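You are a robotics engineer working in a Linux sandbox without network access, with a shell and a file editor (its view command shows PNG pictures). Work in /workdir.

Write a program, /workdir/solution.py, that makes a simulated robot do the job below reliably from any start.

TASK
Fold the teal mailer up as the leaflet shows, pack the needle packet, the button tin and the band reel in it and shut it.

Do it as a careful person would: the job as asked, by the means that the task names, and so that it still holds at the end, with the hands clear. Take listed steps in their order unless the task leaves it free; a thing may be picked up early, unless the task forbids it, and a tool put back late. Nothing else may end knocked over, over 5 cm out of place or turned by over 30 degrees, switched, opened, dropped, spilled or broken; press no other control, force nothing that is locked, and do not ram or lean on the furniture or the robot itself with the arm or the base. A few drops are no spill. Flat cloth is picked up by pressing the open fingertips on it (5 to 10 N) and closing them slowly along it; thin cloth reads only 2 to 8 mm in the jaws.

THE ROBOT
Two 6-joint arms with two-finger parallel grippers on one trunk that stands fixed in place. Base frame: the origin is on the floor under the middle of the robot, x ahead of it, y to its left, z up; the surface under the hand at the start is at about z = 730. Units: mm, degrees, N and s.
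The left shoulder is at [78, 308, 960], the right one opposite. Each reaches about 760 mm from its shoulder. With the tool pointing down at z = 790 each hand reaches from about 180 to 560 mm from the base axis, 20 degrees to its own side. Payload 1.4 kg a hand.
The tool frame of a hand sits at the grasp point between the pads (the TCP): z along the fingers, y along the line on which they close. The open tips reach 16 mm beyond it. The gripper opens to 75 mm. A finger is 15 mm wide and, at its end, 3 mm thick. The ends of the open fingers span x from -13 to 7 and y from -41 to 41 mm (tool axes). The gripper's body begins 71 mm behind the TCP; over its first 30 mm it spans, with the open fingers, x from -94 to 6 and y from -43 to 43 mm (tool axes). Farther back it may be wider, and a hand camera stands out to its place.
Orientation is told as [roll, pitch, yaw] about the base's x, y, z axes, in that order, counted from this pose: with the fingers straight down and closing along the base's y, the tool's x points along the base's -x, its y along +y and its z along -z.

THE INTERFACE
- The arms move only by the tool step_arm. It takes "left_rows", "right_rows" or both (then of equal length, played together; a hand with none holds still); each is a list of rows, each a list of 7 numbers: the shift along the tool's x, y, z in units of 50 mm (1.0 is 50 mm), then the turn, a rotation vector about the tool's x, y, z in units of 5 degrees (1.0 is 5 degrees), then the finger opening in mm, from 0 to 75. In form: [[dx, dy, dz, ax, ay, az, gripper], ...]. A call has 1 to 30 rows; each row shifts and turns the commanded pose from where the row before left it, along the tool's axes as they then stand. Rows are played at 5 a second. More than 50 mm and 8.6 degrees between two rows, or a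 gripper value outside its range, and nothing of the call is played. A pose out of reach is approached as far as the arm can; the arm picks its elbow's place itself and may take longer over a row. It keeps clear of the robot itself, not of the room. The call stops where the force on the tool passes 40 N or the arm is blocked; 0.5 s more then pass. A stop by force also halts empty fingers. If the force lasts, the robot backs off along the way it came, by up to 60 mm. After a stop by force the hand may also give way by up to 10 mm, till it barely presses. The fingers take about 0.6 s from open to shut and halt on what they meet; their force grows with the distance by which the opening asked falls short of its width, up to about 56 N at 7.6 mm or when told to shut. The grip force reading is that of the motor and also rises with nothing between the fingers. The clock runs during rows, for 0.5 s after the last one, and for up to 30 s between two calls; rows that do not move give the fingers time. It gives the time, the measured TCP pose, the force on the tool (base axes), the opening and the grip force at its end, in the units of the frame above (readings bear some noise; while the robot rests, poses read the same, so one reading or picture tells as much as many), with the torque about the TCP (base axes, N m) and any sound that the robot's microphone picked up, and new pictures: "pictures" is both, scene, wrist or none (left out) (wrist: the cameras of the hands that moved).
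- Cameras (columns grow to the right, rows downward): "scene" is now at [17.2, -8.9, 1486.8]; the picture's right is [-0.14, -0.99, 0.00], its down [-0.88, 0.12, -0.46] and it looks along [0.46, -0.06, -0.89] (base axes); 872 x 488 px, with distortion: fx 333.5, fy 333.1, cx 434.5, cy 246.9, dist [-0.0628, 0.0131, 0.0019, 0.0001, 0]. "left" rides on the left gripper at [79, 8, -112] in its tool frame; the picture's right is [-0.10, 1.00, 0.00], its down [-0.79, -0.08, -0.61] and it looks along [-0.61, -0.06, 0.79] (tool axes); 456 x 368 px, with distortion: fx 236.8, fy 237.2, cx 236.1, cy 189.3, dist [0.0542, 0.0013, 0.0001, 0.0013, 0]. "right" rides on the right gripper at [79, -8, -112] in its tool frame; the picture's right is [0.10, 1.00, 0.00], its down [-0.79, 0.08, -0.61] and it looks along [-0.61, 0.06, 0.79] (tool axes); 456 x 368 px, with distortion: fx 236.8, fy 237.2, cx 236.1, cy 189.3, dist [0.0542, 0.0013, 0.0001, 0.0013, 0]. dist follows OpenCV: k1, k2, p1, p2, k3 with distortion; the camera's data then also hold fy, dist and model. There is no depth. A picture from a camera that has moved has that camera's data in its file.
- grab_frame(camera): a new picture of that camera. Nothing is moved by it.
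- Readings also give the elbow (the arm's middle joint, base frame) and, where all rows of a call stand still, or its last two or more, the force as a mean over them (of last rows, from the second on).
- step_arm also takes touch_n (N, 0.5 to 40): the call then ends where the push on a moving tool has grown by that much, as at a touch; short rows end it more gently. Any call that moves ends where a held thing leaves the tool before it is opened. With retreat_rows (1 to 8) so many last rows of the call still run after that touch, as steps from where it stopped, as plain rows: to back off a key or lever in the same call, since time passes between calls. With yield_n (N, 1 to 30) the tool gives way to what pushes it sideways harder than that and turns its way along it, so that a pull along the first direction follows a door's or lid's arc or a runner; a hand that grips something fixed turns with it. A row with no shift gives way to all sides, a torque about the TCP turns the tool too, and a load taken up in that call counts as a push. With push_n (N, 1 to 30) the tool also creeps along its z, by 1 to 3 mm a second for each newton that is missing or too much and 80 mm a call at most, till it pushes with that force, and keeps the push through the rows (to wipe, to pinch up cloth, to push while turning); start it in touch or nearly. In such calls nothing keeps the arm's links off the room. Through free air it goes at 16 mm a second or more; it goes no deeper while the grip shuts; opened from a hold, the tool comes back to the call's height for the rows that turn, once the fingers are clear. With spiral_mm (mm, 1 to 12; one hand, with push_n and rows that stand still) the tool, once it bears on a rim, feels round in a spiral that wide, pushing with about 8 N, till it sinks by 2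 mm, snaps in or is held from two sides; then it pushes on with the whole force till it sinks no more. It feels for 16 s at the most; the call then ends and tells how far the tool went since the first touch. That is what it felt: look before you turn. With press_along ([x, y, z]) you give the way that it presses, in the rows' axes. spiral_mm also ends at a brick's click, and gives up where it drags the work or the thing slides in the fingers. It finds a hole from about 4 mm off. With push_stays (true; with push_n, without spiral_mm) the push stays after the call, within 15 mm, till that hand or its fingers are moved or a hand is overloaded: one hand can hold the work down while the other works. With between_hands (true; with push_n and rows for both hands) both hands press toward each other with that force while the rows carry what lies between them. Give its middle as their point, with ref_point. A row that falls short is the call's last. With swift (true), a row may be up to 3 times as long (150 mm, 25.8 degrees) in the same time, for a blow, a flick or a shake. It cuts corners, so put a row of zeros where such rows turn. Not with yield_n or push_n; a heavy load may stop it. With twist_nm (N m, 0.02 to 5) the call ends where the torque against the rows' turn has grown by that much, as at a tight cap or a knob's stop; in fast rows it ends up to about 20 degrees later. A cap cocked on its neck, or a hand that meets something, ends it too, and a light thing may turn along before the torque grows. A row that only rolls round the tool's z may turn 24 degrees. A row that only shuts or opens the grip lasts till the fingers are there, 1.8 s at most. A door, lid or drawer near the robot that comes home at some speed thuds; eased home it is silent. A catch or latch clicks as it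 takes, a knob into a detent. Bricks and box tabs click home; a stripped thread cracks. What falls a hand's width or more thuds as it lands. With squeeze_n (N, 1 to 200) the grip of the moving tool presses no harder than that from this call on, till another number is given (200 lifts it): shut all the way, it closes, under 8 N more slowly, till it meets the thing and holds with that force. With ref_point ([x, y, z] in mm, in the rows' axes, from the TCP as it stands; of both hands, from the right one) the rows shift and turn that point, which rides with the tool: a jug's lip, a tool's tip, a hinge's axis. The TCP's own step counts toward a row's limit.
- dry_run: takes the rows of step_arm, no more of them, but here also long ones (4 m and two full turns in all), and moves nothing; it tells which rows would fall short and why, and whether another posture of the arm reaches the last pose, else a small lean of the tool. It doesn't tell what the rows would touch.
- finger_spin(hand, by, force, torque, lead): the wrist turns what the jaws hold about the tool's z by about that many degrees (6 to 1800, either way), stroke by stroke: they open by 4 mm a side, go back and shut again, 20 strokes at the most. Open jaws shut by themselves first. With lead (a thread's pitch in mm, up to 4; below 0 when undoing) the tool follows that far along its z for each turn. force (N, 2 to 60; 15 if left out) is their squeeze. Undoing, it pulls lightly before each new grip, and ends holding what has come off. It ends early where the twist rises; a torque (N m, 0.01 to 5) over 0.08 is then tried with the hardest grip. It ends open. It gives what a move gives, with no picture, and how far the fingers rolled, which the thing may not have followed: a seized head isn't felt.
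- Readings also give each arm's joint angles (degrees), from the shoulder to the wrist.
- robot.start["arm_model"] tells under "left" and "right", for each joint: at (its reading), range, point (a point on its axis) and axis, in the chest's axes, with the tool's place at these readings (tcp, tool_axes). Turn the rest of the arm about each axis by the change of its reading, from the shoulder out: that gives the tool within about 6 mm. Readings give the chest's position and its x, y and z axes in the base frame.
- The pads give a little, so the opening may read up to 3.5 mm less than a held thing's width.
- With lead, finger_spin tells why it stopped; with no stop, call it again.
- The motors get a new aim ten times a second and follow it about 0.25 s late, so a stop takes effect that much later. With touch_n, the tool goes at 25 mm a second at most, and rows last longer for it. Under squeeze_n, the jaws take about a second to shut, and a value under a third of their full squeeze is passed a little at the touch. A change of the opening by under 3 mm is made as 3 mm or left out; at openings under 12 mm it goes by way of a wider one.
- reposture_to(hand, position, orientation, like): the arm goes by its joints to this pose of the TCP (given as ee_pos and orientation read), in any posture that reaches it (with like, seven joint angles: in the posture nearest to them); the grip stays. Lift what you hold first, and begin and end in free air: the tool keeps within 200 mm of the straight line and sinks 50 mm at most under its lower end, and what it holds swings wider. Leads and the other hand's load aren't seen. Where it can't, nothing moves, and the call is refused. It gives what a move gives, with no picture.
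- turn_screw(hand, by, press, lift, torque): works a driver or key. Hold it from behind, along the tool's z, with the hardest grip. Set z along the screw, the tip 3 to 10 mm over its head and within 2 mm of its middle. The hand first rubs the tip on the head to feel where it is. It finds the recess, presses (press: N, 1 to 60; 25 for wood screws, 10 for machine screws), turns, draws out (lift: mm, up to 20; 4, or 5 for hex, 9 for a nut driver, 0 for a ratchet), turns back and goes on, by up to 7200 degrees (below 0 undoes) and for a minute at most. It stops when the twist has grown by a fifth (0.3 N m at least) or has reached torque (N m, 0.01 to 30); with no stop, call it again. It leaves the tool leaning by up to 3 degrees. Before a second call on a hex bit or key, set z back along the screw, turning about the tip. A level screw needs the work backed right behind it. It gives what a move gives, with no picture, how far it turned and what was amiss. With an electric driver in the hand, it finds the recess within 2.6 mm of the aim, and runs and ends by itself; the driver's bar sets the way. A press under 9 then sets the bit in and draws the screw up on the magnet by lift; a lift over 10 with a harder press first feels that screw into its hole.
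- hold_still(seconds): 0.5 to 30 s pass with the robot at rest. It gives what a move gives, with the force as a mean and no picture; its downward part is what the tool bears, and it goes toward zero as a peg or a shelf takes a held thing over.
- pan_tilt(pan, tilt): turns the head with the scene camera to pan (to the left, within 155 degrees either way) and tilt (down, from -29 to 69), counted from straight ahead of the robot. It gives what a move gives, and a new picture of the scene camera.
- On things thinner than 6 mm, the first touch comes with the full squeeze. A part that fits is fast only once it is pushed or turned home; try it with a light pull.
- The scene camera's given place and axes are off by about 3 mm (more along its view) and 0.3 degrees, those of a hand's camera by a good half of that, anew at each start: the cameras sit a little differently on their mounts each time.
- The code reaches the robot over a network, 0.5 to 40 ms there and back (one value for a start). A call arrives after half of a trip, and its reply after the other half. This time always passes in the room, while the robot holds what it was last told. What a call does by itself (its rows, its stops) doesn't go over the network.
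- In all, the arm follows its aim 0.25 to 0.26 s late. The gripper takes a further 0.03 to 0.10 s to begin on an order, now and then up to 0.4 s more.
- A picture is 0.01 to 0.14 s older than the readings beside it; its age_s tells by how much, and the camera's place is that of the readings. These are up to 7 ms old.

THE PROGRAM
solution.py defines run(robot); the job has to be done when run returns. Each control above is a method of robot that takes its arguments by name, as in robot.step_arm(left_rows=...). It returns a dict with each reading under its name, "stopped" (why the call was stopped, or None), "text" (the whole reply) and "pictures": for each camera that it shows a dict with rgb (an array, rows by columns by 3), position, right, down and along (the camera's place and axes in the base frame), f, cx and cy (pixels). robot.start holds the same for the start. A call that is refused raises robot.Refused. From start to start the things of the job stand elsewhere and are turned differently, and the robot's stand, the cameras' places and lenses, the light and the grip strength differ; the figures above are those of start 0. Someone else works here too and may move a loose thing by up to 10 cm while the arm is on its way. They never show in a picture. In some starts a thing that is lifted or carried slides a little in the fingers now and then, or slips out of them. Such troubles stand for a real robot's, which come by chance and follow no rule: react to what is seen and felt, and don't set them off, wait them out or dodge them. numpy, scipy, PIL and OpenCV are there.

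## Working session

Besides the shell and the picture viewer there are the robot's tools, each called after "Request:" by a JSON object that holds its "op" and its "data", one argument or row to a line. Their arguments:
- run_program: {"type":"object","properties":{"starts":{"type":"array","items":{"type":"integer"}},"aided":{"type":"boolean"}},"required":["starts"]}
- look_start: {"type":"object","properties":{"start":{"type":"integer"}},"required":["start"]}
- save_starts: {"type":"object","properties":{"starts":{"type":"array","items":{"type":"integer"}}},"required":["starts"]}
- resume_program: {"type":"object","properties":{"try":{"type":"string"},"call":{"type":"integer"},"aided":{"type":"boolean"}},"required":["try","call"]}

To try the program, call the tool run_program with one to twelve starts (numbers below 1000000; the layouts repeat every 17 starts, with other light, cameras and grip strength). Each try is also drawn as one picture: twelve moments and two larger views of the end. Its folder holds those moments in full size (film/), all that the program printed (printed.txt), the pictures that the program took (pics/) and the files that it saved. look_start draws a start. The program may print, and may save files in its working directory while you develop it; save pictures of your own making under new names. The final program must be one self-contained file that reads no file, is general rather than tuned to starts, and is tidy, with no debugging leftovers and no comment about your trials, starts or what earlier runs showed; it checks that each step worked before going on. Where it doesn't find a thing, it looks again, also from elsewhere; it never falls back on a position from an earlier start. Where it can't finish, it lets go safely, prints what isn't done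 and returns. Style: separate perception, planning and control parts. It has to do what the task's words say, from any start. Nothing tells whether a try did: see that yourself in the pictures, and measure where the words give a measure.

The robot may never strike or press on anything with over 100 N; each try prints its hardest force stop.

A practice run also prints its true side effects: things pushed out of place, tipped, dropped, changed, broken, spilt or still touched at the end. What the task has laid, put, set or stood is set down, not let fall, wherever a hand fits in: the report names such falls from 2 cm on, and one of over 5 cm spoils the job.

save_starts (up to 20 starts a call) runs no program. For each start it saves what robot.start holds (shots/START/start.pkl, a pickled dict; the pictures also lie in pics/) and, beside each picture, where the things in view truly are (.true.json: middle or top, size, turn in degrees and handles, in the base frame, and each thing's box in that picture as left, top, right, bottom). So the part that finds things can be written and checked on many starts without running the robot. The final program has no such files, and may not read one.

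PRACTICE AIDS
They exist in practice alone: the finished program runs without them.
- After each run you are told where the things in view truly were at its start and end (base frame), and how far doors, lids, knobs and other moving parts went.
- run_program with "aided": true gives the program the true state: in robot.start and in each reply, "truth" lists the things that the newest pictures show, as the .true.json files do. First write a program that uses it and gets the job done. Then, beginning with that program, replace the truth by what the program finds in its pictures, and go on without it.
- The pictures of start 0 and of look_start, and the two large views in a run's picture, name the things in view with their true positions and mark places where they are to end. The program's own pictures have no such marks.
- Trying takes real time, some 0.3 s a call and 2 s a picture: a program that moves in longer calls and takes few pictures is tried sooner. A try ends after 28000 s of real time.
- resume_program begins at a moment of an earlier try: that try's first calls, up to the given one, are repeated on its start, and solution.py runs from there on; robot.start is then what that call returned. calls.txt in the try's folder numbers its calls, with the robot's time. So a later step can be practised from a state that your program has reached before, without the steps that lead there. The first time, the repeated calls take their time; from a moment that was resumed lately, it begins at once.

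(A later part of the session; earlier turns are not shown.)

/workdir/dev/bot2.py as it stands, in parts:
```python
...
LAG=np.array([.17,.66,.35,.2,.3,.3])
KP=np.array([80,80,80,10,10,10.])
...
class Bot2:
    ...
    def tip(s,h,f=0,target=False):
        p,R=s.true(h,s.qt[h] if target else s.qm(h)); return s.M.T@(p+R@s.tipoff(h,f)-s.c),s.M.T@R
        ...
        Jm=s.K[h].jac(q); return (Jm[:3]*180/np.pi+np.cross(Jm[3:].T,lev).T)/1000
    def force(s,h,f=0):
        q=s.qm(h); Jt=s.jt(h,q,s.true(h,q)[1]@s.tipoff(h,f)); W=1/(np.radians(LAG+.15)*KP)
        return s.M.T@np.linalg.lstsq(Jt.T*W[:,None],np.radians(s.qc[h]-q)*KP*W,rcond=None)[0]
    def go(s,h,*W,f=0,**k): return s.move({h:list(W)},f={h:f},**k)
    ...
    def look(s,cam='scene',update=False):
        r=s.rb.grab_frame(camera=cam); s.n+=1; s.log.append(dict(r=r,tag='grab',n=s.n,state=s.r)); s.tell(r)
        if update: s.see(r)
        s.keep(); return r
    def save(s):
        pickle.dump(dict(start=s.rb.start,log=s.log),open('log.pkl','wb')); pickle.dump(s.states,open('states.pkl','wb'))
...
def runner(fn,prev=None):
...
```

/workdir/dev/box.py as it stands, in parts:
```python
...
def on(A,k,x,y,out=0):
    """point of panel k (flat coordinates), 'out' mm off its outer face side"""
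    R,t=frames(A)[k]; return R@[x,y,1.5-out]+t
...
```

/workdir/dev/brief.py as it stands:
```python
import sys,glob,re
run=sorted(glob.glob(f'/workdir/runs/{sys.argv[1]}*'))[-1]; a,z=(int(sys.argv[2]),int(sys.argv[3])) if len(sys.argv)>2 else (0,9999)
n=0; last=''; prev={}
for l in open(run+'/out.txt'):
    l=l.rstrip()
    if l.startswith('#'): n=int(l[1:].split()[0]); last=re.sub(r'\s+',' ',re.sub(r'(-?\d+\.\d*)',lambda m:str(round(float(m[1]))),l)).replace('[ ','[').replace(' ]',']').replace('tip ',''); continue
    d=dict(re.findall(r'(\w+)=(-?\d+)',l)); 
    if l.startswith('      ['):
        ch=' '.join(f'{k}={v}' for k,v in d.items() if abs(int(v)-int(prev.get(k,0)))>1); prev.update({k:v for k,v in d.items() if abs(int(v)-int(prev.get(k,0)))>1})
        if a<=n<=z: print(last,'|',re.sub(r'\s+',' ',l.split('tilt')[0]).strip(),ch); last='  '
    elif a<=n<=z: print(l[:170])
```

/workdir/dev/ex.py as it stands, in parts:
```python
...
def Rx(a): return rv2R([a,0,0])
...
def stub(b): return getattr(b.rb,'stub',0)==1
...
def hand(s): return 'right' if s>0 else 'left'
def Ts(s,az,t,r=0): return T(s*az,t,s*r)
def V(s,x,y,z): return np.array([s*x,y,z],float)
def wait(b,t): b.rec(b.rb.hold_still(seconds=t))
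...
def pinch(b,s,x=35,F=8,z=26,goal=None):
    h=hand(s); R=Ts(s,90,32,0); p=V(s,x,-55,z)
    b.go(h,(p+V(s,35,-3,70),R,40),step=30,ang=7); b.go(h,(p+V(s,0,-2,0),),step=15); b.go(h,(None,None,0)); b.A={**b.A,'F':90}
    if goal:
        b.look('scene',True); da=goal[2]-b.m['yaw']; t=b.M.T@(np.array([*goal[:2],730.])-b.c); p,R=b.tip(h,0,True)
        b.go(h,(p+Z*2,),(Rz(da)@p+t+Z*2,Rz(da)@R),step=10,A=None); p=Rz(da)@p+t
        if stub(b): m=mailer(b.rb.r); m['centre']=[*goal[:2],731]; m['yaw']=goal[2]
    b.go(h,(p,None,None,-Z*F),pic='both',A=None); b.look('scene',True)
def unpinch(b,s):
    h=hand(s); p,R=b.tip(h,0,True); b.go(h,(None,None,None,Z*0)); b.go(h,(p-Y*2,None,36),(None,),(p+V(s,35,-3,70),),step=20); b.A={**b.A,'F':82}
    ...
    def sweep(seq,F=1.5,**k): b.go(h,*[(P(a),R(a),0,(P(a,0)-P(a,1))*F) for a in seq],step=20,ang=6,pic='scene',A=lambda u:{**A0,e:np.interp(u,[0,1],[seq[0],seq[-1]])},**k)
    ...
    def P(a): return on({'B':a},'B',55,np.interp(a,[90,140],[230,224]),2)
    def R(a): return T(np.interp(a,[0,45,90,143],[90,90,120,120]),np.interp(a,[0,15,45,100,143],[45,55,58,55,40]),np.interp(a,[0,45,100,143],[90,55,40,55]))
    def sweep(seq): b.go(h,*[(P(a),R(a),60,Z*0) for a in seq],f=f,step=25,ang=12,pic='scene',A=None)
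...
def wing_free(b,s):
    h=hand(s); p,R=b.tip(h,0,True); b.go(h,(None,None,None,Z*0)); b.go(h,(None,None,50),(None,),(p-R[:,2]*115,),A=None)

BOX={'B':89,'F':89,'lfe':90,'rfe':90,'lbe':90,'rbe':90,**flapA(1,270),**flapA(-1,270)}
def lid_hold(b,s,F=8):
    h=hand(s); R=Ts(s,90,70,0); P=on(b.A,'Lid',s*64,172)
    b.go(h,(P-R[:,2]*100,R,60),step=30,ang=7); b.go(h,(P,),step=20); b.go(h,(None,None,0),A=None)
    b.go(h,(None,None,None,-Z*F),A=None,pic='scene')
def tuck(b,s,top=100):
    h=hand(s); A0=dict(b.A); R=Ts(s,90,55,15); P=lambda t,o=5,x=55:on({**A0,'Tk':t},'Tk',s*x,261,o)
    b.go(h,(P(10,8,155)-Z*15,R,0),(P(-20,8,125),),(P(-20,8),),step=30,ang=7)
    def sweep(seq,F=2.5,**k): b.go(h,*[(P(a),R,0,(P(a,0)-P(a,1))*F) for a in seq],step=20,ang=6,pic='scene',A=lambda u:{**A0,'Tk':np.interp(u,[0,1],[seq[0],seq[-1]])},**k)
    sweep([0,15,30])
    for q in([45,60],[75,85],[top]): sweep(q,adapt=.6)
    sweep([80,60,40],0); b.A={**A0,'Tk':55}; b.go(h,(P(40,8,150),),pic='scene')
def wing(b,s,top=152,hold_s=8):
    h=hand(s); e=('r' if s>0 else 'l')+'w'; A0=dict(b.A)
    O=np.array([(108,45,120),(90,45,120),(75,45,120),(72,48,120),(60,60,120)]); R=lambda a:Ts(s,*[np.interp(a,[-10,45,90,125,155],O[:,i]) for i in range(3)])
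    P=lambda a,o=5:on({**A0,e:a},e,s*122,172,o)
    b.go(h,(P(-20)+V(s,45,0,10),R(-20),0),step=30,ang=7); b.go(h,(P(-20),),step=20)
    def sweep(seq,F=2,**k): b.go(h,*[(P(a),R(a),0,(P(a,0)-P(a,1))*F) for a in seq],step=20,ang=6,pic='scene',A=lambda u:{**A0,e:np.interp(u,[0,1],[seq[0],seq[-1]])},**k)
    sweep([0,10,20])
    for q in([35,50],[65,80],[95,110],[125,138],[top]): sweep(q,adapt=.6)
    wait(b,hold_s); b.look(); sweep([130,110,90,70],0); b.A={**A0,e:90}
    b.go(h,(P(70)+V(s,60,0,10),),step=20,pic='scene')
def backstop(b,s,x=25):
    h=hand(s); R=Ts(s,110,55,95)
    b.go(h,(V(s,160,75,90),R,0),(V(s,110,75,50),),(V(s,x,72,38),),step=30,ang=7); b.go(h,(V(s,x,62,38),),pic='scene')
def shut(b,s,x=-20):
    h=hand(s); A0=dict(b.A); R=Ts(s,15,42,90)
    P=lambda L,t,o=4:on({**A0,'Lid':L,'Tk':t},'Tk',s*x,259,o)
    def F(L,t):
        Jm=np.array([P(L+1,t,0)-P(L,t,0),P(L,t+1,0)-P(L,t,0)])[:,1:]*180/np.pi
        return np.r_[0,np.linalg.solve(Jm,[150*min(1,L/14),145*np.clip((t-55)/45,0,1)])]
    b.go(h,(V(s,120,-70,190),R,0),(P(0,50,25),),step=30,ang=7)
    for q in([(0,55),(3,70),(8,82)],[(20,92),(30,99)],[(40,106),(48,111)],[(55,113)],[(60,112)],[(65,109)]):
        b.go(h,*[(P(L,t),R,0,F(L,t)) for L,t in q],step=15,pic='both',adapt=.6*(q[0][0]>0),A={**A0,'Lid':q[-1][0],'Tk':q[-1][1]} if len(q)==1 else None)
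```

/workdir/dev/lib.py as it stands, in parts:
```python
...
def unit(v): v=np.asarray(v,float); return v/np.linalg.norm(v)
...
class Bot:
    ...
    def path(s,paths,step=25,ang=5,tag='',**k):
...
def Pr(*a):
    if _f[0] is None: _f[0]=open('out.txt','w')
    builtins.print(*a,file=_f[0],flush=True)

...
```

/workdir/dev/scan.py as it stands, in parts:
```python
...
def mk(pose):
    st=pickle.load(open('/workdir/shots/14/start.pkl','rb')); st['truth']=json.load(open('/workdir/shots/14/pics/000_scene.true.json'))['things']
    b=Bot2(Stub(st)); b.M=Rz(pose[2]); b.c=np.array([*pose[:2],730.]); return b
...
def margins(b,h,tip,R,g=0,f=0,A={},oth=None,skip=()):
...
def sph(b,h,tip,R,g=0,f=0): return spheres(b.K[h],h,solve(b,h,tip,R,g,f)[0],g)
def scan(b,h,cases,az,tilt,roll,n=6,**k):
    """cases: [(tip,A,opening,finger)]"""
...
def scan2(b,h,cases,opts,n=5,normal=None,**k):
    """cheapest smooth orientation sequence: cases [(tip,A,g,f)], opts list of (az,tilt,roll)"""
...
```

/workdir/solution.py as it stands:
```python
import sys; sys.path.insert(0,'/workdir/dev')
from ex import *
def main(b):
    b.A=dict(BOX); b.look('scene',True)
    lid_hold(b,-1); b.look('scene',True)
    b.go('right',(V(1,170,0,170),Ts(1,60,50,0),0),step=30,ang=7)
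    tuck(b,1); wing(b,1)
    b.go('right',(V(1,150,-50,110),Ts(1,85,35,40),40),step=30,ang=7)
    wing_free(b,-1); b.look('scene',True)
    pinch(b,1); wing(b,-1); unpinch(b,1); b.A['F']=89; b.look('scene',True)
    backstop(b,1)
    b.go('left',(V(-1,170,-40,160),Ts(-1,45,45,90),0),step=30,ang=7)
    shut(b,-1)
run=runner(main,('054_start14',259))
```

```bash
cd /workdir/dev; cat > /tmp/s1.py <<'E'
import sys; sys.path.insert(0,'/workdir/dev')
from scan import *
b=mk((392,0,-90))
A={**BOX,'Tk':55,'rw':90}
for az,t,r,x in((90,32,0,35),(70,32,0,35),(90,45,0,35),(90,32,0,50)):
    m=margins(b,'right',[x,-55,26],T(az,t,r),40,0,A); print({k:round(v) for k,v in m.items() if v<30})
C,r=sph(b,'right',[35,-55,26],T(90,32,0),40); print(np.c_[(C-b.c)@b.M,r][[0,1,2,3,4,5,6,7,8,9,-9,-8,-7,-6,-5]])
ws=(-20,-20,45,90,125,155); xs=(155,120,120,120,120,120)
for cx in (392,410):
  b=mk((cx,0,-90)); A0={**BOX,'Tk':60}
  cs=[(on({**A0,'rw':w},'rw',x,163,5),{**A0,'rw':max(w,0)},0,0) for w,x in zip(ws,xs)]
  nr=[unit(on({**A0,'rw':w},'rw',124,172,5)-on({**A0,'rw':w},'rw',124,172,0)) for w in np.maximum(ws,0)]
  opts=list(itertools.product([45,60,75,90,100],[45,55,65],[45,90,120]))
  scan2(b,'right',cs,opts,n=3,normal=nr)
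E
time python3 /tmp/s1.py
```

```text
{'F': 28, 'Tk': -3, 'rw': 21, 'rt': 23, 'ri': 23}
{'F': 15, 'rfe': 24, 'ro': 22, 'rt': 16, 'ri': 16}
{'F': 28, 'Tk': 15, 'rfe': 12, 'rw': 24, 'ro': 8, 'rt': 2, 'ri': 2}
{'F': 28, 'Tk': 0, 'rfe': 17, 'rw': 26, 'ro': 17, 'rt': 12, 'ri': 11}
[[ 18.  -24.  149.8  12. ]
 [ 18.  -86.  149.8  12. ]
 [ 48.6 -24.  130.7  12. ]
 [ 48.6 -86.  130.7  12. ]
 [ 80.8 -24.  110.6  12. ]
 [ 80.8 -86.  110.6  12. ]
 [ 56.5 -55.  143.5  31. ]
 [ 72.4 -55.  168.9  31. ]
 [ 88.3 -55.  194.3  31. ]
 [104.2 -55.  219.8  31. ]
 [ 69.1 -21.2 219.7  31. ]
 [ 56.1  -3.9 227.4  31. ]
 [ 74.3 -28.3 259.   28. ]
 [121.7 -66.8 273.3  33. ]
 [ 97.6 -84.7 273.3  33. ]]
3 [((90, 65, 120), 35, 'j5'), ((90, 65, 120), 27, 'rw'), ((75, 65, 120), 32, 'rw'), ((60, 65, 120), 39, 'j6'), ((60, 65, 120), 34, 'j6'), ((60, 65, 120), 25, 'Lid')]
4 [((90, 55, 120), 50, 'j5'), ((90, 55, 120), 24, 'rw'), ((75, 55, 120), 27, 'rw'), ((60, 55, 120), 39, 'rw'), ((60, 55, 120), 40, 'rw'), ((60, 55, 120), 22, 'rw')]
5 [((90, 65, 90), 35, 'j5'), ((90, 65, 90), 25, 'rw'), ((75, 65, 90), 29, 'rw'), ((60, 65, 90), 41, 'rw'), ((45, 65, 90), 39, 'j3'), ((45, 65, 90), 30, 'Lid')]
3 [((90, 65, 120), 35, 'j5'), ((90, 65, 120), 27, 'rw'), ((75, 65, 120), 32, 'rw'), ((60, 65, 120), 40, 'j6'), ((60, 65, 120), 35, 'j6'), ((60, 65, 120), 25, 'Lid')]
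4 [((90, 55, 120), 44, 'ext'), ((90, 55, 120), 24, 'rw'), ((75, 55, 120), 27, 'rw'), ((60, 55, 120), 39, 'rw'), ((60, 55, 120), 40, 'rw'), ((60, 55, 120), 22, 'rw')]
5 [((90, 65, 90), 35, 'j5'), ((90, 65, 90), 25, 'rw'), ((75, 65, 90), 29, 'rw'), ((60, 65, 90), 41, 'rw'), ((45, 65, 90), 45, 'j3'), ((45, 65, 90), 30, 'Lid')]
real	0m1.268s
user	0m1.419s
sys	0m0.040s
```

```bash
cd /workdir; python3 - <<'E'
s=open('/workdir/dev/ex.py').read()
s=s.replace("O=np.array([(108,45,120),(90,45,120),(75,45,120),(72,48,120),(60,60,120)])","O=np.array([(95,57,120),(78,57,120),(62,58,120),(60,60,120),(60,63,120)])").replace("e,s*122,172,o)","e,s*121,166,o)")
s+='''def wall_hold(b,s,F=8):
    h=hand(s); R=Ts(s,0,45,0); p=V(s,89.5,-22,38)
    b.go(h,(p+V(s,10,-45,55),R,36),step=30,ang=7); b.go(h,(p+V(s,0,-30,35),),(p,),step=15); b.go(h,(None,None,0),A=None); b.go(h,(None,None,None,-Z*F),pic='both',A=None)
def wall_free(b,s):
    h=hand(s); p,R=b.tip(h,0,True); b.go(h,(None,None,None,Z*0),A=None); b.go(h,(None,None,36),(None,),(p+V(s,0,-35,42),),(p+V(s,60,-35,50),),step=20,A=None)
'''
open('/workdir/dev/ex.py','w').write(s)
s=open('/workdir/solution.py').read()
s=s.replace("b.go('right',(V(1,150,-50,110),Ts(1,85,35,40),40),step=30,ang=7)","b.go('right',(V(1,170,-40,110),Ts(1,30,45,40),36),step=30,ang=7)").replace("pinch(b,1); wing(b,-1); unpinch(b,1); b.A['F']=89","wall_hold(b,1); wing(b,-1); wall_free(b,1)")
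open('/workdir/solution.py','w').write(s)
E
python3 dev/stub.py 054:258
```

```text
   near before 287 6 {'l:Lid': (1, 5), 'l:Tk': (6, 0), 'l:lw': (-5, 0)}
   tight before 290 [  1.3 120.  150.3 251.9] [4 0 4 4] 5
   near before 291 6 {'r:F': (-1, 5)}
   tight before 291 [  2.1 166.7 154.4 225.5] [0 3 0 5] 6
   tight before 307 [  3.9 125.6 154.3 214.6] [6 8 4 0] 9
^^^
  File "/workdir/dev/bot2.py", line 105, in go
    def go(s,h,*W,f=0,**k): return s.move({h:list(W)},f={h:f},**k)
  File "/workdir/dev/bot2.py", line 52, in move
    q=s.inv(h,pi,Ri,q); Q[h].append((q,gi,F0+(F1-F0)*i/n,Ri@s.tipoff(h,ff,gi)))
  File "/workdir/dev/bot2.py", line 27, in inv
    if e>1 or (q<K.rng[:,0]+2).any() or (q>K.rng[:,1]-2).any(): raise ValueError(f'unreachable {h} {p} {q} {e}')
ValueError: unreachable right [ 468.5 -175.7  829.2] [  0.3  76.9  33.7  94.   37.5 -23.7] 0.00016642387930750156

last #307 r tip [153.7 -57.5  85.5] err [ 4.2 -0.5 -2.5] F [ 1.1 -6.6 10. ] o 36.0
```

```bash
cd /workdir/dev; cat > /tmp/s1.py <<'E'
import sys; sys.path.insert(0,'/workdir/dev')
from scan import *
b=mk((405,0,-90))
for tl in(60,75,90,105):
  out=[]
  for t in(0,30,55,80,100):
    A={**BOX,'Tk':t,'rw':90}; m=margins(b,'right',on(A,'Tk',52,250),Rx(t)@T(90,tl,0),0,0,A,skip=('Tk',)); k=min(m,key=m.get); out.append((t,k,round(m[k])))
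  print(tl,out)
A={**BOX,'Tk':55,'rw':90}
for t in(30,35,40,45):
  for y,z in((-20,42),(-26,46)):
    m=margins(b,'right',[89.5,y,z],T(0,t,0),36,0,A); print(t,y,{k:round(v) for k,v in m.items() if v<20 and k not in('ro','rt','ri','rfe')})
A1={**BOX,'rw':92,'lw':92}
scan(b,'right',[(p,{**A1,'Lid':L},0,0) for L in(0,60) for p in([40,61,40],[125,72,50])],[90,100,110,120],[45,55,65,75],[45,70,90,120],n=10)
E
time python3 /tmp/s1.py
```

```text
60 [(0, 'j5', 47), (30, 'j5', 61), (55, 'j3', 45), (80, 'j4', -1), (100, 'j4', -46)]
75 [(0, 'j5', 25), (30, 'j5', 34), (55, 'j5', 40), (80, 'j4', 1), (100, 'j4', -32)]
90 [(0, 'j5', 11), (30, 'j5', 12), (55, 'j4', 11), (80, 'j4', -1), (100, 'j4', -8)]
105 [(0, 'j4', -74), (30, 'j4', -106), (55, 'j4', -138), (80, 'j4', -188), (100, 'j4', -34)]
30 -20 {'F': 20, 'rw': 14}
30 -26 {'F': 18, 'rw': 17}
35 -20 {'F': 14, 'rw': 17}
35 -26 {'F': 14}
40 -20 {'F': 9}
40 -26 {'F': 10}
45 -20 {'F': 4}
45 -26 {'F': 5}
(110, 45, 90) 11 Lid@0; (110, 45, 120) 11 B@0; (100, 65, 90) 8 Lid@0; (100, 55, 90) 7 Lid@0; (110, 55, 45) 7 B@2; (100, 45, 90) 5 Lid@0; (100, 65, 120) 5 B@0; (100, 55, 120) 4 B@0; (100, 65, 70) 4 Lid@0; (110, 45, 70) 4 Lid@0
real	0m0.919s
user	0m1.059s
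sys	0m0.044s
```

```bash
cd /workdir; python3 - <<'E'
s=open('/workdir/dev/ex.py').read()
s=s.replace("R=Ts(s,110,55,95)","R=Ts(s,108,48,100)").replace("b.go(h,(V(s,160,75,90),R,0),(V(s,110,75,50),),(V(s,x,72,38),),step=30,ang=7); b.go(h,(V(s,x,62,38),),pic='scene')","b.go(h,(V(s,150,30,90),Ts(s,90,50,70),0),(V(s,125,72,55),R),(V(s,x,72,40),),step=30,ang=7); b.go(h,(V(s,x,62,40),),pic='scene')").replace("def backstop(b,s,x=25)","def backstop(b,s,x=30)")
s+='''def tuck_hold(b,s,t=55,F=5):
    h=hand(s); R=Rx(t)@Ts(s,90,68,0); P=on({**b.A,'Tk':t},'Tk',s*50,248)
    b.go(h,(P-R[:,2]*70,R,50),step=30,ang=7); b.go(h,(P,),step=20,pic='wrist'); b.go(h,(None,None,0),A=None)
    b.go(h,(None,None,None,-Z*F),A=None,pic='scene')
def tuck_free(b,s):
    h=hand(s); p,R=b.tip(h,0,True); b.go(h,(None,None,None,Z*0),A=None); b.go(h,(None,None,40),(None,),(p-R[:,2]*75,),A=None)
'''
open('/workdir/dev/ex.py','w').write(s)
E
cat > solution.py <<'E'
import sys; sys.path.insert(0,'/workdir/dev')
from ex import *
def main(b):
    b.A=dict(BOX); b.look('scene',True)
    lid_hold(b,-1); b.look('scene',True)
    b.go('right',(V(1,170,0,170),Ts(1,60,50,0),0),step=30,ang=7)
    tuck(b,1); wing(b,1)
    b.go('right',(V(1,165,15,170),Ts(1,80,60,70),50),step=30,ang=7)
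    tuck_hold(b,1)
    wing_free(b,-1); b.look('scene',True)
    wing(b,-1); tuck_free(b,1); b.look('scene',True)
    backstop(b,1)
    b.go('left',(V(-1,170,-40,160),Ts(-1,45,45,90),0),step=30,ang=7)
    shut(b,-1)
run=runner(main,('054_start14',259))
E
python3 dev/stub.py 054:258
```

```text
   near before 291 6 {'l:Lid': (1, 5), 'l:Tk': (6, 0), 'l:lw': (-5, 0)}
   joint before 313 left 6 6.0
   joint before 314 left 6 3.0
^^^^^^^
  File "/workdir/dev/bot2.py", line 105, in go
    def go(s,h,*W,f=0,**k): return s.move({h:list(W)},f={h:f},**k)
  File "/workdir/dev/bot2.py", line 52, in move
    q=s.inv(h,pi,Ri,q); Q[h].append((q,gi,F0+(F1-F0)*i/n,Ri@s.tipoff(h,ff,gi)))
  File "/workdir/dev/bot2.py", line 27, in inv
    if e>1 or (q<K.rng[:,0]+2).any() or (q>K.rng[:,1]-2).any(): raise ValueError(f'unreachable {h} {p} {q} {e}')
ValueError: unreachable left [345.9 -18.4 859.2] [ 50.5  15.3 132.3  -3.  110.5 116. ] 0.00011250876640710995

last #314 l tip [  3.7 -34.  113.2] err [-16.3  -6.4 -22.7] F [-0.3 -0.5  0.7] o 0.0
```

```bash
cd /workdir; sed -i 's/R=Ts(s,15,42,90)/R=Ts(s,25,45,70)/' dev/ex.py; python3 dev/stub.py 054:258
```

```text
   near before 291 6 {'l:Lid': (1, 5), 'l:Tk': (6, 0), 'l:lw': (-5, 0)}
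   near before 316 1 {'l:Lid': (6, 0), 'l:Tk': (5, 0)}
   near before 317 1 {'l:Lid': (3, 0), 'l:Tk': (2, 0)}
   near before 318 1 {'l:Lid': (2, 0), 'l:Tk': (1, 0)}
last #318 l tip [  8.9 -36.4  69.9] err [-11.1  11.   -3.7] F [ 0.1  0.1 -0.2] o 0.0
```

Request:
{"op": "resume_program", "data": {
  "try": "054_start14",
  "call": 259,
  "aided": true
}}

```text
start 14: the program ran to its end; ended at 566 s after 49 calls; force stops 0; side effects: none; picture: runs/055_start14/film.png
truly, at the start (base frame, mm): teal mailer middle [373.0, -12.0, 731.0], turned -94.0 degrees; needle packet middle [395.0, -305.0, 738.0], turned -67.0 degrees; teal mailer inside top [377.0, -13.0, 733.0], turned -94.0 degrees; button tin middle [302.0, 300.0, 738.0], turned -44.0 degrees; band reel middle [483.0, -226.0, 738.0], turned -127.0 degrees; teal mailer left front ear middle [298.0, 108.0, 731.0], turned to -0.0 degrees (shut 90.0, open 0.0); teal mailer left outer wall middle [382.0, 112.0, 731.0], turned to -0.0 degrees (shut 90.0, open 0.0); teal mailer front wall middle [288.0, -6.0, 731.0], turned to 0.0 degrees (shut 90.0, open 0.0); teal mailer left wall top middle [385.0, 147.0, 731.0], turned to 0.0 degrees (shut 90.0, open 0.0); teal mailer left inner wall middle [388.0, 181.0, 731.0], turned to 0.0 degrees (shut 90.0, open 0.0); teal mailer left back ear middle [465.0, 95.0, 731.0], turned to 0.0 degrees (shut 90.0, open 0.0); teal mailer back wall middle [458.0, -19.0, 731.0], turned to -0.0 degrees (shut 90.0, open 0.0); teal mailer right front ear middle [280.0, -119.0, 731.0], turned to -0.0 degrees (shut 90.0, open 0.0); teal mailer right outer wall middle [363.0, -137.0, 731.0], turned to -0.0 degrees (shut 90.0, open 0.0); teal mailer left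 lid wing middle [550.0, 79.0, 731.0], turned to 0.0 degrees (shut 90.0, open 0.0); teal mailer lid middle [542.0, -26.0, 731.0], turned to -0.0 degrees (shut 90.0, open 0.0)
truly, at the end (base frame, mm): teal mailer middle [359.0, -32.0, 731.0], turned -66.0 degrees; needle packet middle [403.0, -317.0, 738.0], turned -67.0 degrees; teal mailer inside top [362.0, -31.0, 733.0], turned -66.0 degrees; button tin middle [302.0, 300.0, 738.0], turned -44.0 degrees; band reel middle [544.0, -326.0, 738.0], turned -123.0 degrees; teal mailer left lid wing middle [366.0, 86.0, 847.0], turned to 1.5 degrees (shut 90.0, open 0.0); teal mailer right lid wing middle [420.0, -94.0, 847.0], turned to 93.6 degrees (shut 90.0, open 0.0); teal mailer tuck flap middle [408.0, -11.0, 927.0], turned to 4.2 degrees (shut 90.0, open 0.0); teal mailer right wall top middle [395.0, -115.0, 795.0], turned to 80.9 degrees (shut 90.0, open 0.0); teal mailer lid middle [409.0, -11.0, 847.0], turned to -0.5 degrees (shut 90.0, open 0.0); teal mailer left wall top middle [322.0, 50.0, 795.0], turned to 81.8 degrees (shut 90.0, open 0.0); teal mailer left outer wall middle [321.0, 53.0, 763.0], turned to 89.6 degrees (shut 90.0, open 0.0); teal mailer left inner wall middle [324.0, 47.0, 765.0], turned to 97.5 degrees (shut 90.0, open 0.0); teal mailer right inner wall middle [393.0, -112.0, 765.0], turned to 98.4 degrees (shut 90.0, open 0.0); teal mailer right outer wall middle [396.0, -118.0, 763.0], turned to 89.6 degrees (shut 90.0, open 0.0); teal mailer left front ear middle [295.0, 38.0, 762.0], turned to 89.5 degrees (shut 90.0, open 0.0)
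truly, parts that move: teal mailer left front ear turns from 90 (shut) to 0 (open) degrees: -0 at the start, -0 to 89.5 on the way, 89.5 at the end; teal mailer left outer wall turns from 90 (shut) to 0 (open) degrees: -0 at the start, -0 to 89.6 on the way, 89.6 at the end; teal mailer front wall turns from 90 (shut) to 0 (open) degrees: 0 at the start, 0 to 89.5 on the way, 89.5 at the end; teal mailer left wall top turns from 90 (shut) to 0 (open) degrees: 0 at the start, 0 to 81.8 on the way, 81.8 at the end; teal mailer left inner wall turns from 90 (shut) to 0 (open) degrees: 0 at the start, 0 to 97.5 on the way, 97.5 at the end; teal mailer left back ear turns from 90 (shut) to 0 (open) degrees: 0 at the start, 0 to 0 on the way, 0 at the end; teal mailer back wall turns from 90 (shut) to 0 (open) degrees: -0 at the start, -0 to 89.9 on the way, 89.9 at the end; teal mailer right front ear turns from 90 (shut) to 0 (open) degrees: -0 at the start, -0 to 89.5 on the way, 89.5 at the end
```

```bash
cd /workdir; python3 dev/brief.py 055 | cut -c1-200
```

```text
 | [0. 0. 1.] 0.0 B=89 F=89 lt=82 rfe=90 ri=98 ro=90 rt=81
#264 l [-65 54 114] err [-1 -2 -5] F [1 0 -8] o 2 | [-0.9 -4. 2. ] 0.0 li=98 lo=90
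   | [-0.9 -4. 2. ] 0.0 
#268 r [56 50 202] err [1 8 -4] F [0 -4 0] o 0 | [-0.9 -3. 2. ] -2.0 Tk=11
#269 r [56 44 200] err [1 18 7] F [0 -5 -3] o 0 | [-0.9 -3. 2. ] -3.0 Tk=16
#270 r [55 42 197] err [0 23 19] F [-2 -5 -6] o 0 | [-0.9 -3. 2. ] -3.0 Tk=20
#271 r [54 43 186] err [-1 26 18] F [-3 -6 -8] o 0 | [-0.9 -3. 2. ] -3.0 Lid=2 Tk=22
#272 r [59 45 199] err [4 9 -4] F [1 -2 2] o 0 | [ 3.1 -5.9 2. ] -3.0 Tk=11
#273 r [151 39 202] err [1 0 -2] F [0 0 1] o 0 | [ 4.1 -4.9 2. ] -2.0 Tk=7
#276 r [120 47 113] err [0 0 0] F [0 -1 0] o 0 | [ 4.1 -4.9 2. ] -3.0 rw=12
#277 r [114 33 113] err [4 4 0] F [-3 -2 0] o 0 | [ 3.1 -5.9 2. ] -3.0 rw=36
#278 r [92 14 113] err [-1 -4 -1] F [-3 0 -1] o 0 | [ 4.1 -4.9 2. ] -2.0 rw=87
#279 r [72 15 115] err [-2 -3 0] F [-3 1 0] o 0 | [ 4.1 -4.9 2. ] -2.0 rw=116
#280 r [56 25 112] err [0 -1 -2] F [-2 2 0] o 0 | [ 4.1 -3.9 2. ] -2.0 rw=142
#281 r [52 35 112] err [3 2 -2] F [-3 2 0] o 0 | [ 5.1 -3.9 3. ] -1.0 rw=159
   | [ 5.1 -2.9 3. ] -1.0 
#284 r [100 20 112] err [0 -1 -2] F [1 -1 0] o 0 | [ 5.1 -2.9 3. ] -1.0 rw=94
#285 r [161 22 125] err [1 0 0] F [1 0 1] o 0 | [ 5.1 -2.9 3. ] -1.0 
#288 r [52 33 181] err [2 -2 -3] F [-4 3 -2] o 50 | [ 5. -1.9 3. ] -1.0 Tk=2
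#290 r [56 24 150] err [6 -12 -35] F [0 0 0] o 0 | [ 5.1 -2.9 3. ] -1.0 Tk=4
#292 l [-172 59 155] err [-1 -1 -4] F [-1 0 0] o 50 | [ 4.1 -2.9 1. ] -1.0 
#296 l [-117 39 110] err [3 -8 -4] F [0 1 0] o 0 | [ 3.4 -10.9 1. ] 6.0 
#297 l [-110 26 115] err [1 -3 1] F [3 2 -1] o 0 | [ 7.7 -18.7 1. ] 11.0 lw=2
#298 l [-92 20 118] err [2 2 4] F [1 0 -1] o 0 | [ 14.9 -26.5 1. ] 17.0 
#299 l [-74 23 119] err [0 5 5] F [1 1 -1] o 0 | [ 20.1 -31.3 1. ] 20.0 
#300 l [-60 34 115] err [-3 7 1] F [2 2 -1] o 0 | [ 21.1 -32.3 1. ] 20.0 
#301 l [-52 39 116] err [-2 6 2] F [1 1 0] o 0 | [ 26.1 -31.1 1. ] 20.0 
   | [ 26.1 -31.1 1. ] 20.0 
#304 l [-100 20 111] err [0 -1 -3] F [-2 -1 1] o 0 | [ 26.2 -33.1 1. ] 22.0 
#305 l [-161 21 122] err [0 0 -3] F [-1 0 1] o 0 | [ 26.2 -33.1 1. ] 22.0 
#307 r [114 17 202] err [-2 0 1] F [4 -4 1] o 40 | [ 27.9 -25. 1. ] 26.0 
^^^^
  File "/workdir/dev/bot2.py", line 105, in go
    def go(s,h,*W,f=0,**k): return s.move({h:list(W)},f={h:f},**k)
                                   ~~~~~~^^^^^^^^^^^^^^^^^^^^^^^^^
  File "/workdir/dev/bot2.py", line 52, in move
    q=s.inv(h,pi,Ri,q); Q[h].append((q,gi,F0+(F1-F0)*i/n,Ri@s.tipoff(h,ff,gi)))
  File "/workdir/dev/bot2.py", line 27, in inv
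    if e>1 or (q<K.rng[:,0]+2).any() or (q>K.rng[:,1]-2).any(): raise ValueError(f'unreachable {h} {p} {q} {e}')
                                                                ^^^^^^^^^^^^^^^^^^^^^^^^^^^^^^^^^^^^^^^^^^^^^^^^
ValueError: unreachable right [ 452.4 -168.   830.3] [  4.4  66.2  48.5  87.2  42.2 -47.3] 6.525441186477304e-05
```

```bash
cd /workdir; python3 - <<'E'
s=open('/workdir/dev/bot2.py').read()
s=s.replace("np.radians(s.qc[h]-q)*KP*W","np.radians(s.qc[h]-q-LAG*s.sg[h]*net)*KP*W").replace("def force(s,h,f=0):","def force(s,h,f=0,net=0):")
open('/workdir/dev/bot2.py','w').write(s)
s=open('/workdir/dev/ex.py').read()
a=s.index("def tuck(b"); z=s.index("def wing(b")
s=s[:a]+'''def track(b,h,P,R,N,u0,u1,du,f0,fmax=8,tol=3,g=0,f=0,A=None,pic='scene'):
    u=u0; F=f0; U=np.arange(u0-20,u1+20,.5); PU=np.array([P(x) for x in U])
    for i in range(int((u1-u0)/du*2)+4):
        un=min(u+du,u1); um=(u+un)/2
        b.go(h,(P(um),R(um),g,N(um)*F),(P(un),R(un),g,N(un)*F),f=f,step=20,ang=7,pic=pic,A=A(un) if A else None)
        u=un if stub(b) else U[np.linalg.norm(PU-b.tip(h,f)[0],axis=1).argmin()]
        Fn=b.force(h,f,1); F=float(np.clip(Fn@N(u)/(N(u)@N(u)),0,fmax)) if not stub(b) else f0; Pr('   u',u,'F',round(F,1))
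        if u>=u1-tol: return True
def tuck(b,s,top=100):
    h=hand(s); A0=dict(b.A); R=Ts(s,90,55,15); P=lambda t,o=5,x=55:on({**A0,'Tk':t},'Tk',s*x,263,o)
    b.go(h,(P(10,8,155)-Z*15,R,0),(P(-20,8,125),),(P(-20,8),),step=30,ang=7)
    track(b,h,P,lambda u:R,lambda u:P(u,0)-P(u,1),-5,top,20,3)
    b.go(h,*[(P(a),R,0,Z*0) for a in(80,60,40)],A=None); b.A={**A0,'Tk':55}; b.go(h,(P(40,8,150),),pic='scene')
'''+s[z:]
a=s.index("    def sweep(seq,F=2,**k): b.go(h,*[(P(a),R(a),0,(P(a,0)-P(a,1))*F) for a in seq],step=20,ang=6,pic='scene',A=lambda u:{**A0,e:"); z=s.index("    b.go(h,(P(70)+V(s,60,0,10)")
s=s[:a]+'''    track(b,h,P,R,lambda u:P(u,0)-P(u,1),-5,top,22,2)
    wait(b,hold_s); b.look(); b.go(h,*[(P(a),R(a),0,Z*0) for a in(130,110,90,70)],A=None); b.A={**A0,e:90}
'''+s[z:]
s=s.replace("def wing(b,s,top=152","def wing(b,s,top=149")
open('/workdir/dev/ex.py','w').write(s)
E
cat > solution.py <<'E'
import sys; sys.path.insert(0,'/workdir/dev')
from ex import *
def main(b):
    b.A=dict(BOX)
    b.go('right',(V(1,170,0,170),Ts(1,60,50,0),0),step=30,ang=7)
    tuck(b,1); wing(b,1)
    b.go('right',(V(1,165,15,170),Ts(1,80,60,70),50),step=30,ang=7)
    tuck_hold(b,1)
    wing_free(b,-1); b.look('scene',True)
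    wing(b,-1); tuck_free(b,1); b.look('scene',True)
    backstop(b,1)
    b.go('left',(V(-1,170,-40,160),Ts(-1,45,45,90),0),step=30,ang=7)
    shut(b,-1)
run=runner(main,('055_start14',265))
E
python3 dev/stub.py 055:264 | grep -v '^   u'
```

```text
   near before 294 6 {'l:Lid': (-1, 5), 'l:Tk': (5, 0), 'l:lw': (-8, 5)}
   near before 320 1 {'l:Lid': (6, 0), 'l:Tk': (5, 0)}
   near before 321 1 {'l:Lid': (3, 0), 'l:Tk': (2, 0)}
   near before 322 1 {'l:Lid': (2, 0), 'l:Tk': (1, 0)}
last #322 l tip [ 21.9 -23.4 117.2] err [ 1.9 24.  43.6] F [ 19.6  22.5 -29.2] o 0.0
```

Request:
{"op": "resume_program", "data": {
  "try": "055_start14",
  "call": 265,
  "aided": true
}}

```text
start 14: the program ran to its end; ended at 580 s after 56 calls; force stops 0; side effects: none; picture: runs/056_start14/film.png
truly, at the start (base frame, mm): teal mailer middle [373.0, -12.0, 731.0], turned -94.0 degrees; needle packet middle [395.0, -305.0, 738.0], turned -67.0 degrees; teal mailer inside top [377.0, -13.0, 733.0], turned -94.0 degrees; button tin middle [302.0, 300.0, 738.0], turned -44.0 degrees; band reel middle [483.0, -226.0, 738.0], turned -127.0 degrees; teal mailer left front ear middle [298.0, 108.0, 731.0], turned to -0.0 degrees (shut 90.0, open 0.0); teal mailer left outer wall middle [382.0, 112.0, 731.0], turned to -0.0 degrees (shut 90.0, open 0.0); teal mailer front wall middle [288.0, -6.0, 731.0], turned to 0.0 degrees (shut 90.0, open 0.0); teal mailer left wall top middle [385.0, 147.0, 731.0], turned to 0.0 degrees (shut 90.0, open 0.0); teal mailer left inner wall middle [388.0, 181.0, 731.0], turned to 0.0 degrees (shut 90.0, open 0.0); teal mailer left back ear middle [465.0, 95.0, 731.0], turned to 0.0 degrees (shut 90.0, open 0.0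); teal mailer back wall middle [458.0, -19.0, 731.0], turned to -0.0 degrees (shut 90.0, open 0.0); teal mailer right front ear middle [280.0, -119.0, 731.0], turned to -0.0 degrees (shut 90.0, open 0.0); teal mailer right outer wall middle [363.0, -137.0, 731.0], turned to -0.0 degrees (shut 90.0, open 0.0); teal mailer left lid wing middle [550.0, 79.0, 731.0], turned to 0.0 degrees (shut 90.0, open 0.0); teal mailer lid middle [542.0, -26.0, 731.0], turned to -0.0 degrees (shut 90.0, open 0.0)
truly, at the end (base frame, mm): teal mailer middle [366.0, -30.0, 731.0], turned -63.0 degrees; needle packet middle [403.0, -317.0, 738.0], turned -67.0 degrees; teal mailer inside top [370.0, -28.0, 733.0], turned -63.0 degrees; button tin middle [302.0, 300.0, 738.0], turned -44.0 degrees; band reel middle [544.0, -326.0, 738.0], turned -123.0 degrees; teal mailer left lid wing middle [366.0, 88.0, 847.0], turned to 1.5 degrees (shut 90.0, open 0.0); teal mailer right lid wing middle [431.0, -89.0, 847.0], turned to 90.4 degrees (shut 90.0, open 0.0); teal mailer tuck flap middle [413.0, -6.0, 927.0], turned to 5.2 degrees (shut 90.0, open 0.0); teal mailer right wall top middle [407.0, -110.0, 795.0], turned to 80.9 degrees (shut 90.0, open 0.0); teal mailer left back ear middle [352.0, 64.0, 762.0], turned to 89.5 degrees (shut 90.0, open 0.0); teal mailer left wall top middle [325.0, 50.0, 795.0], turned to 81.8 degrees (shut 90.0, open 0.0); teal mailer lid middle [414.0, -5.0, 847.0], turned to -0.5 degrees (shut 90.0, open 0.0); teal mailer left outer wall middle [324.0, 53.0, 763.0], turned to 89.6 degrees (shut 90.0, open 0.0); teal mailer left inner wall middle [327.0, 47.0, 765.0], turned to 97.5 degrees (shut 90.0, open 0.0); teal mailer right inner wall middle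 [406.0, -107.0, 765.0], turned to 98.4 degrees (shut 90.0, open 0.0); teal mailer right front ear middle [380.0, -124.0, 762.0], turned to 89.5 degrees (shut 90.0, open 0.0)
truly, parts that move: teal mailer left front ear turns from 90 (shut) to 0 (open) degrees: -0 at the start, -0 to -0 on the way, -0 at the end; teal mailer left outer wall turns from 90 (shut) to 0 (open) degrees: -0 at the start, -0 to 89.6 on the way, 89.6 at the end; teal mailer front wall turns from 90 (shut) to 0 (open) degrees: 0 at the start, 0 to 89.5 on the way, 89.5 at the end; teal mailer left wall top turns from 90 (shut) to 0 (open) degrees: 0 at the start, 0 to 81.8 on the way, 81.8 at the end; teal mailer left inner wall turns from 90 (shut) to 0 (open) degrees: 0 at the start, 0 to 97.5 on the way, 97.5 at the end; teal mailer left back ear turns from 90 (shut) to 0 (open) degrees: 0 at the start, 0 to 89.5 on the way, 89.5 at the end; teal mailer back wall turns from 90 (shut) to 0 (open) degrees: -0 at the start, -0 to 90.1 on the way, 90.1 at the end; teal mailer right front ear turns from 90 (shut) to 0 (open) degrees: -0 at the start, -0 to 89.5 on the way, 89.5 at the end
```

```bash
cd /workdir; python3 dev/brief.py 056 | cut -c1-200
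```

```text
#268 r [56 51 203] err [1 0 -7] F [0 -3 0] o 0 | [-1. -2. 2.] -2.0 B=89 F=89 li=98 lo=90 lt=82 ri=98 rt=81 Tk=10
   u 17.0 F 3.1
#269 r [57 46 203] err [2 10 -3] F [0 -4 -1] o 0 | [-0.9 -3. 2. ] -3.0 Tk=13
   u 25.5 F 4.3
#270 r [57 43 202] err [2 12 0] F [0 -5 -3] o 0 | [-0.9 -3. 2. ] -3.0 Tk=15
   u 31.0 F 5.3
#271 r [57 42 201] err [2 13 2] F [-1 -5 -4] o 0 | [-0.9 -3. 2. ] -3.0 
   u 33.0 F 6.5
#272 r [58 41 201] err [2 13 2] F [-1 -5 -6] o 0 | [-0.9 -3. 2. ] -3.0 Tk=17
   u 35.0 F 7.5
#273 r [58 40 199] err [3 14 1] F [-1 -6 -6] o 0 | [-0.9 -3. 2. ] -3.0 
   u 37.5 F 8.0
#274 r [58 40 197] err [3 15 1] F [-1 -6 -7] o 0 | [-0.9 -3. 2. ] -3.0 Tk=19
   u 39.5 F 8.0
#275 r [58 40 196] err [3 16 1] F [-1 -6 -7] o 0 | [-0.9 -3. 2. ] -3.0 
   u 40.5 F 8.0
#276 r [58 39 196] err [3 16 1] F [0 -6 -7] o 0 | [-0.9 -4. 2. ] -3.0 
   u 41.5 F 8.0
#277 r [58 39 194] err [3 16 0] F [0 -6 -7] o 0 | [ 0.1 -4. 2. ] -3.0 
   u 43.0 F 8.0
#278 r [58 40 192] err [3 17 0] F [0 -6 -7] o 0 | [ 0.1 -4. 2. ] -3.0 
   u 44.0 F 8.0
#279 r [59 40 192] err [4 18 -1] F [0 -6 -6] o 0 | [ 0.1 -4. 2. ] -3.0 
   u 45.0 F 8.0
#280 r [59 40 191] err [4 18 -1] F [0 -6 -6] o 0 | [ 0.1 -4. 2. ] -3.0 
   u 46.0 F 8.0
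#281 r [59 40 190] err [4 19 -2] F [0 -6 -6] o 0 | [ 0.1 -4. 2. ] -3.0 
   u 47.0 F 8.0
#283 r [151 37 206] err [1 0 -1] F [0 0 0] o 0 | [ 2.1 -4. 2. ] -2.0 Tk=8
#286 r [120 51 112] err [-1 1 -2] F [0 -2 0] o 0 | [ 3.1 -3.9 2. ] -2.0 rw=11 ro=90
   u 15.0 F 2.0
#287 r [118 42 112] err [1 6 -1] F [-2 -2 0] o 0 | [ 2.1 -4. 2. ] -3.0 rw=21
   u 28.0 F 2.9
#288 r [111 30 114] err [0 0 0] F [-3 -2 -1] o 0 | [ 2.1 -4. 2. ] -3.0 rfe=90 rw=46
   u 49.5 F 3.1
#289 r [97 18 115] err [-2 -3 1] F [-4 0 0] o 0 | [ 2.1 -4. 2. ] -2.0 rw=77
   u 76.0 F 2.6
#290 r [80 16 115] err [-2 -1 1] F [-3 1 -1] o 0 | [ 3.1 -2.9 2. ] -2.0 rw=104
   u 100.5 F 2.3
#291 r [63 21 115] err [-2 1 1] F [-2 2 0] o 0 | [ 3.1 -2.9 2. ] -2.0 rw=128
   u 125.5 F 1.0
#292 r [53 29 109] err [2 -2 -5] F [-3 2 0] o 0 | [ 3.1 -2.9 3. ] -1.0 rw=146
   u 144.0 F 2.2
#293 r [52 33 114] err [1 2 0] F [-3 3 -1] o 0 | [ 3. -1.9 3. ] -1.0 rw=153
   u 150.0 F 2.6
   | [ 3. -1.9 3. ] -1.0 
#297 r [160 21 123] err [0 0 -1] F [1 -1 1] o 0 | [ 3. -1.9 3. ] -1.0 rw=91
#300 r [51 34 181] err [1 -2 -4] F [-3 2 -2] o 50 | [ 4. -0.9 3. ] -1.0 Tk=4
#302 r [57 24 149] err [7 -12 -36] F [0 0 -1] o 0 | [ 3. -0.9 3. ] -1.0 
#304 l [-172 60 156] err [-1 0 -3] F [1 1 -1] o 50 | [ 3. -1.9 1. ] -1.0 
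#308 l [-117 40 111] err [4 -9 -3] F [0 1 0] o 0 | [ 2.3 -9.9 1. ] 6.0 
   u 31.5 F 0.0
#309 l [-109 28 112] err [0 0 -2] F [2 1 0] o 0 | [ 6.6 -17.8 1. ] 11.0 lw=2
   u 53.5 F 0.0
#310 l [-97 18 113] err [0 -1 -1] F [2 1 -1] o 0 | [ 12.9 -25.6 1. ] 16.0 
   u 75.5 F 0.8
#311 l [-81 14 114] err [1 -3 0] F [2 1 -1] o 0 | [ 20.1 -31.3 1. ] 20.0 
   u 98.5 F 0.8
#312 l [-67 19 113] err [0 -1 -1] F [2 2 0] o 0 | [ 22.2 -33.2 1. ] 22.0 
   u 120.0 F 1.5
#313 l [-55 31 114] err [-1 3 0] F [2 2 -1] o 0 | [ 23.1 -32.2 1. ] 22.0 
   u 144.0 F 1.1
#314 l [-52 34 112] err [-1 3 -2] F [2 1 0] o 0 | [ 24.1 -32.2 1. ] 22.0 
   u 152.0 F 0.9
   | [ 24.1 -32.2 1. ] 22.0 
#318 l [-160 22 122] err [0 0 -2] F [-1 0 1] o 0 | [ 24.2 -33.2 1. ] 22.0 
#320 r [116 18 204] err [0 2 3] F [2 -1 1] o 40 | [ 26.7 -19.1 1. ] 29.0 
^^^
  File "/workdir/dev/bot2.py", line 105, in go
    def go(s,h,*W,f=0,**k): return s.move({h:list(W)},f={h:f},**k)
                                   ~~~~~~^^^^^^^^^^^^^^^^^^^^^^^^^
  File "/workdir/dev/bot2.py", line 52, in move
    q=s.inv(h,pi,Ri,q); Q[h].append((q,gi,F0+(F1-F0)*i/n,Ri@s.tipoff(h,ff,gi)))
  File "/workdir/dev/bot2.py", line 27, in inv
    if e>1 or (q<K.rng[:,0]+2).any() or (q>K.rng[:,1]-2).any(): raise ValueError(f'unreachable {h} {p} {q} {e}')
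                                                                ^^^^^^^^^^^^^^^^^^^^^^^^^^^^^^^^^^^^^^^^^^^^^^^^
ValueError: unreachable right [ 461.9 -159.3  837.1] [  5.9  65.2  46.8  86.6  42.8 -51.6] 0.00012774439179652773
```

```bash
cd /workdir; python3 - <<'E'
import pickle,cv2,numpy as np
from PIL import Image
L=pickle.load(open('/workdir/runs/056_start14/log.pkl','rb'))['log']
ims=[]
for e in L:
    if e['n'] in(268,275):
        im=e['r']['pictures']['scene']['rgb'][90:300,320:580]
        ims.append(cv2.resize((255*(im/255)**.6).astype(np.uint8),None,fx=3,fy=3,interpolation=cv2.INTER_CUBIC))
Image.fromarray(np.hstack(ims)).save('/tmp/a.png')
E
```

```text
(no output)
```

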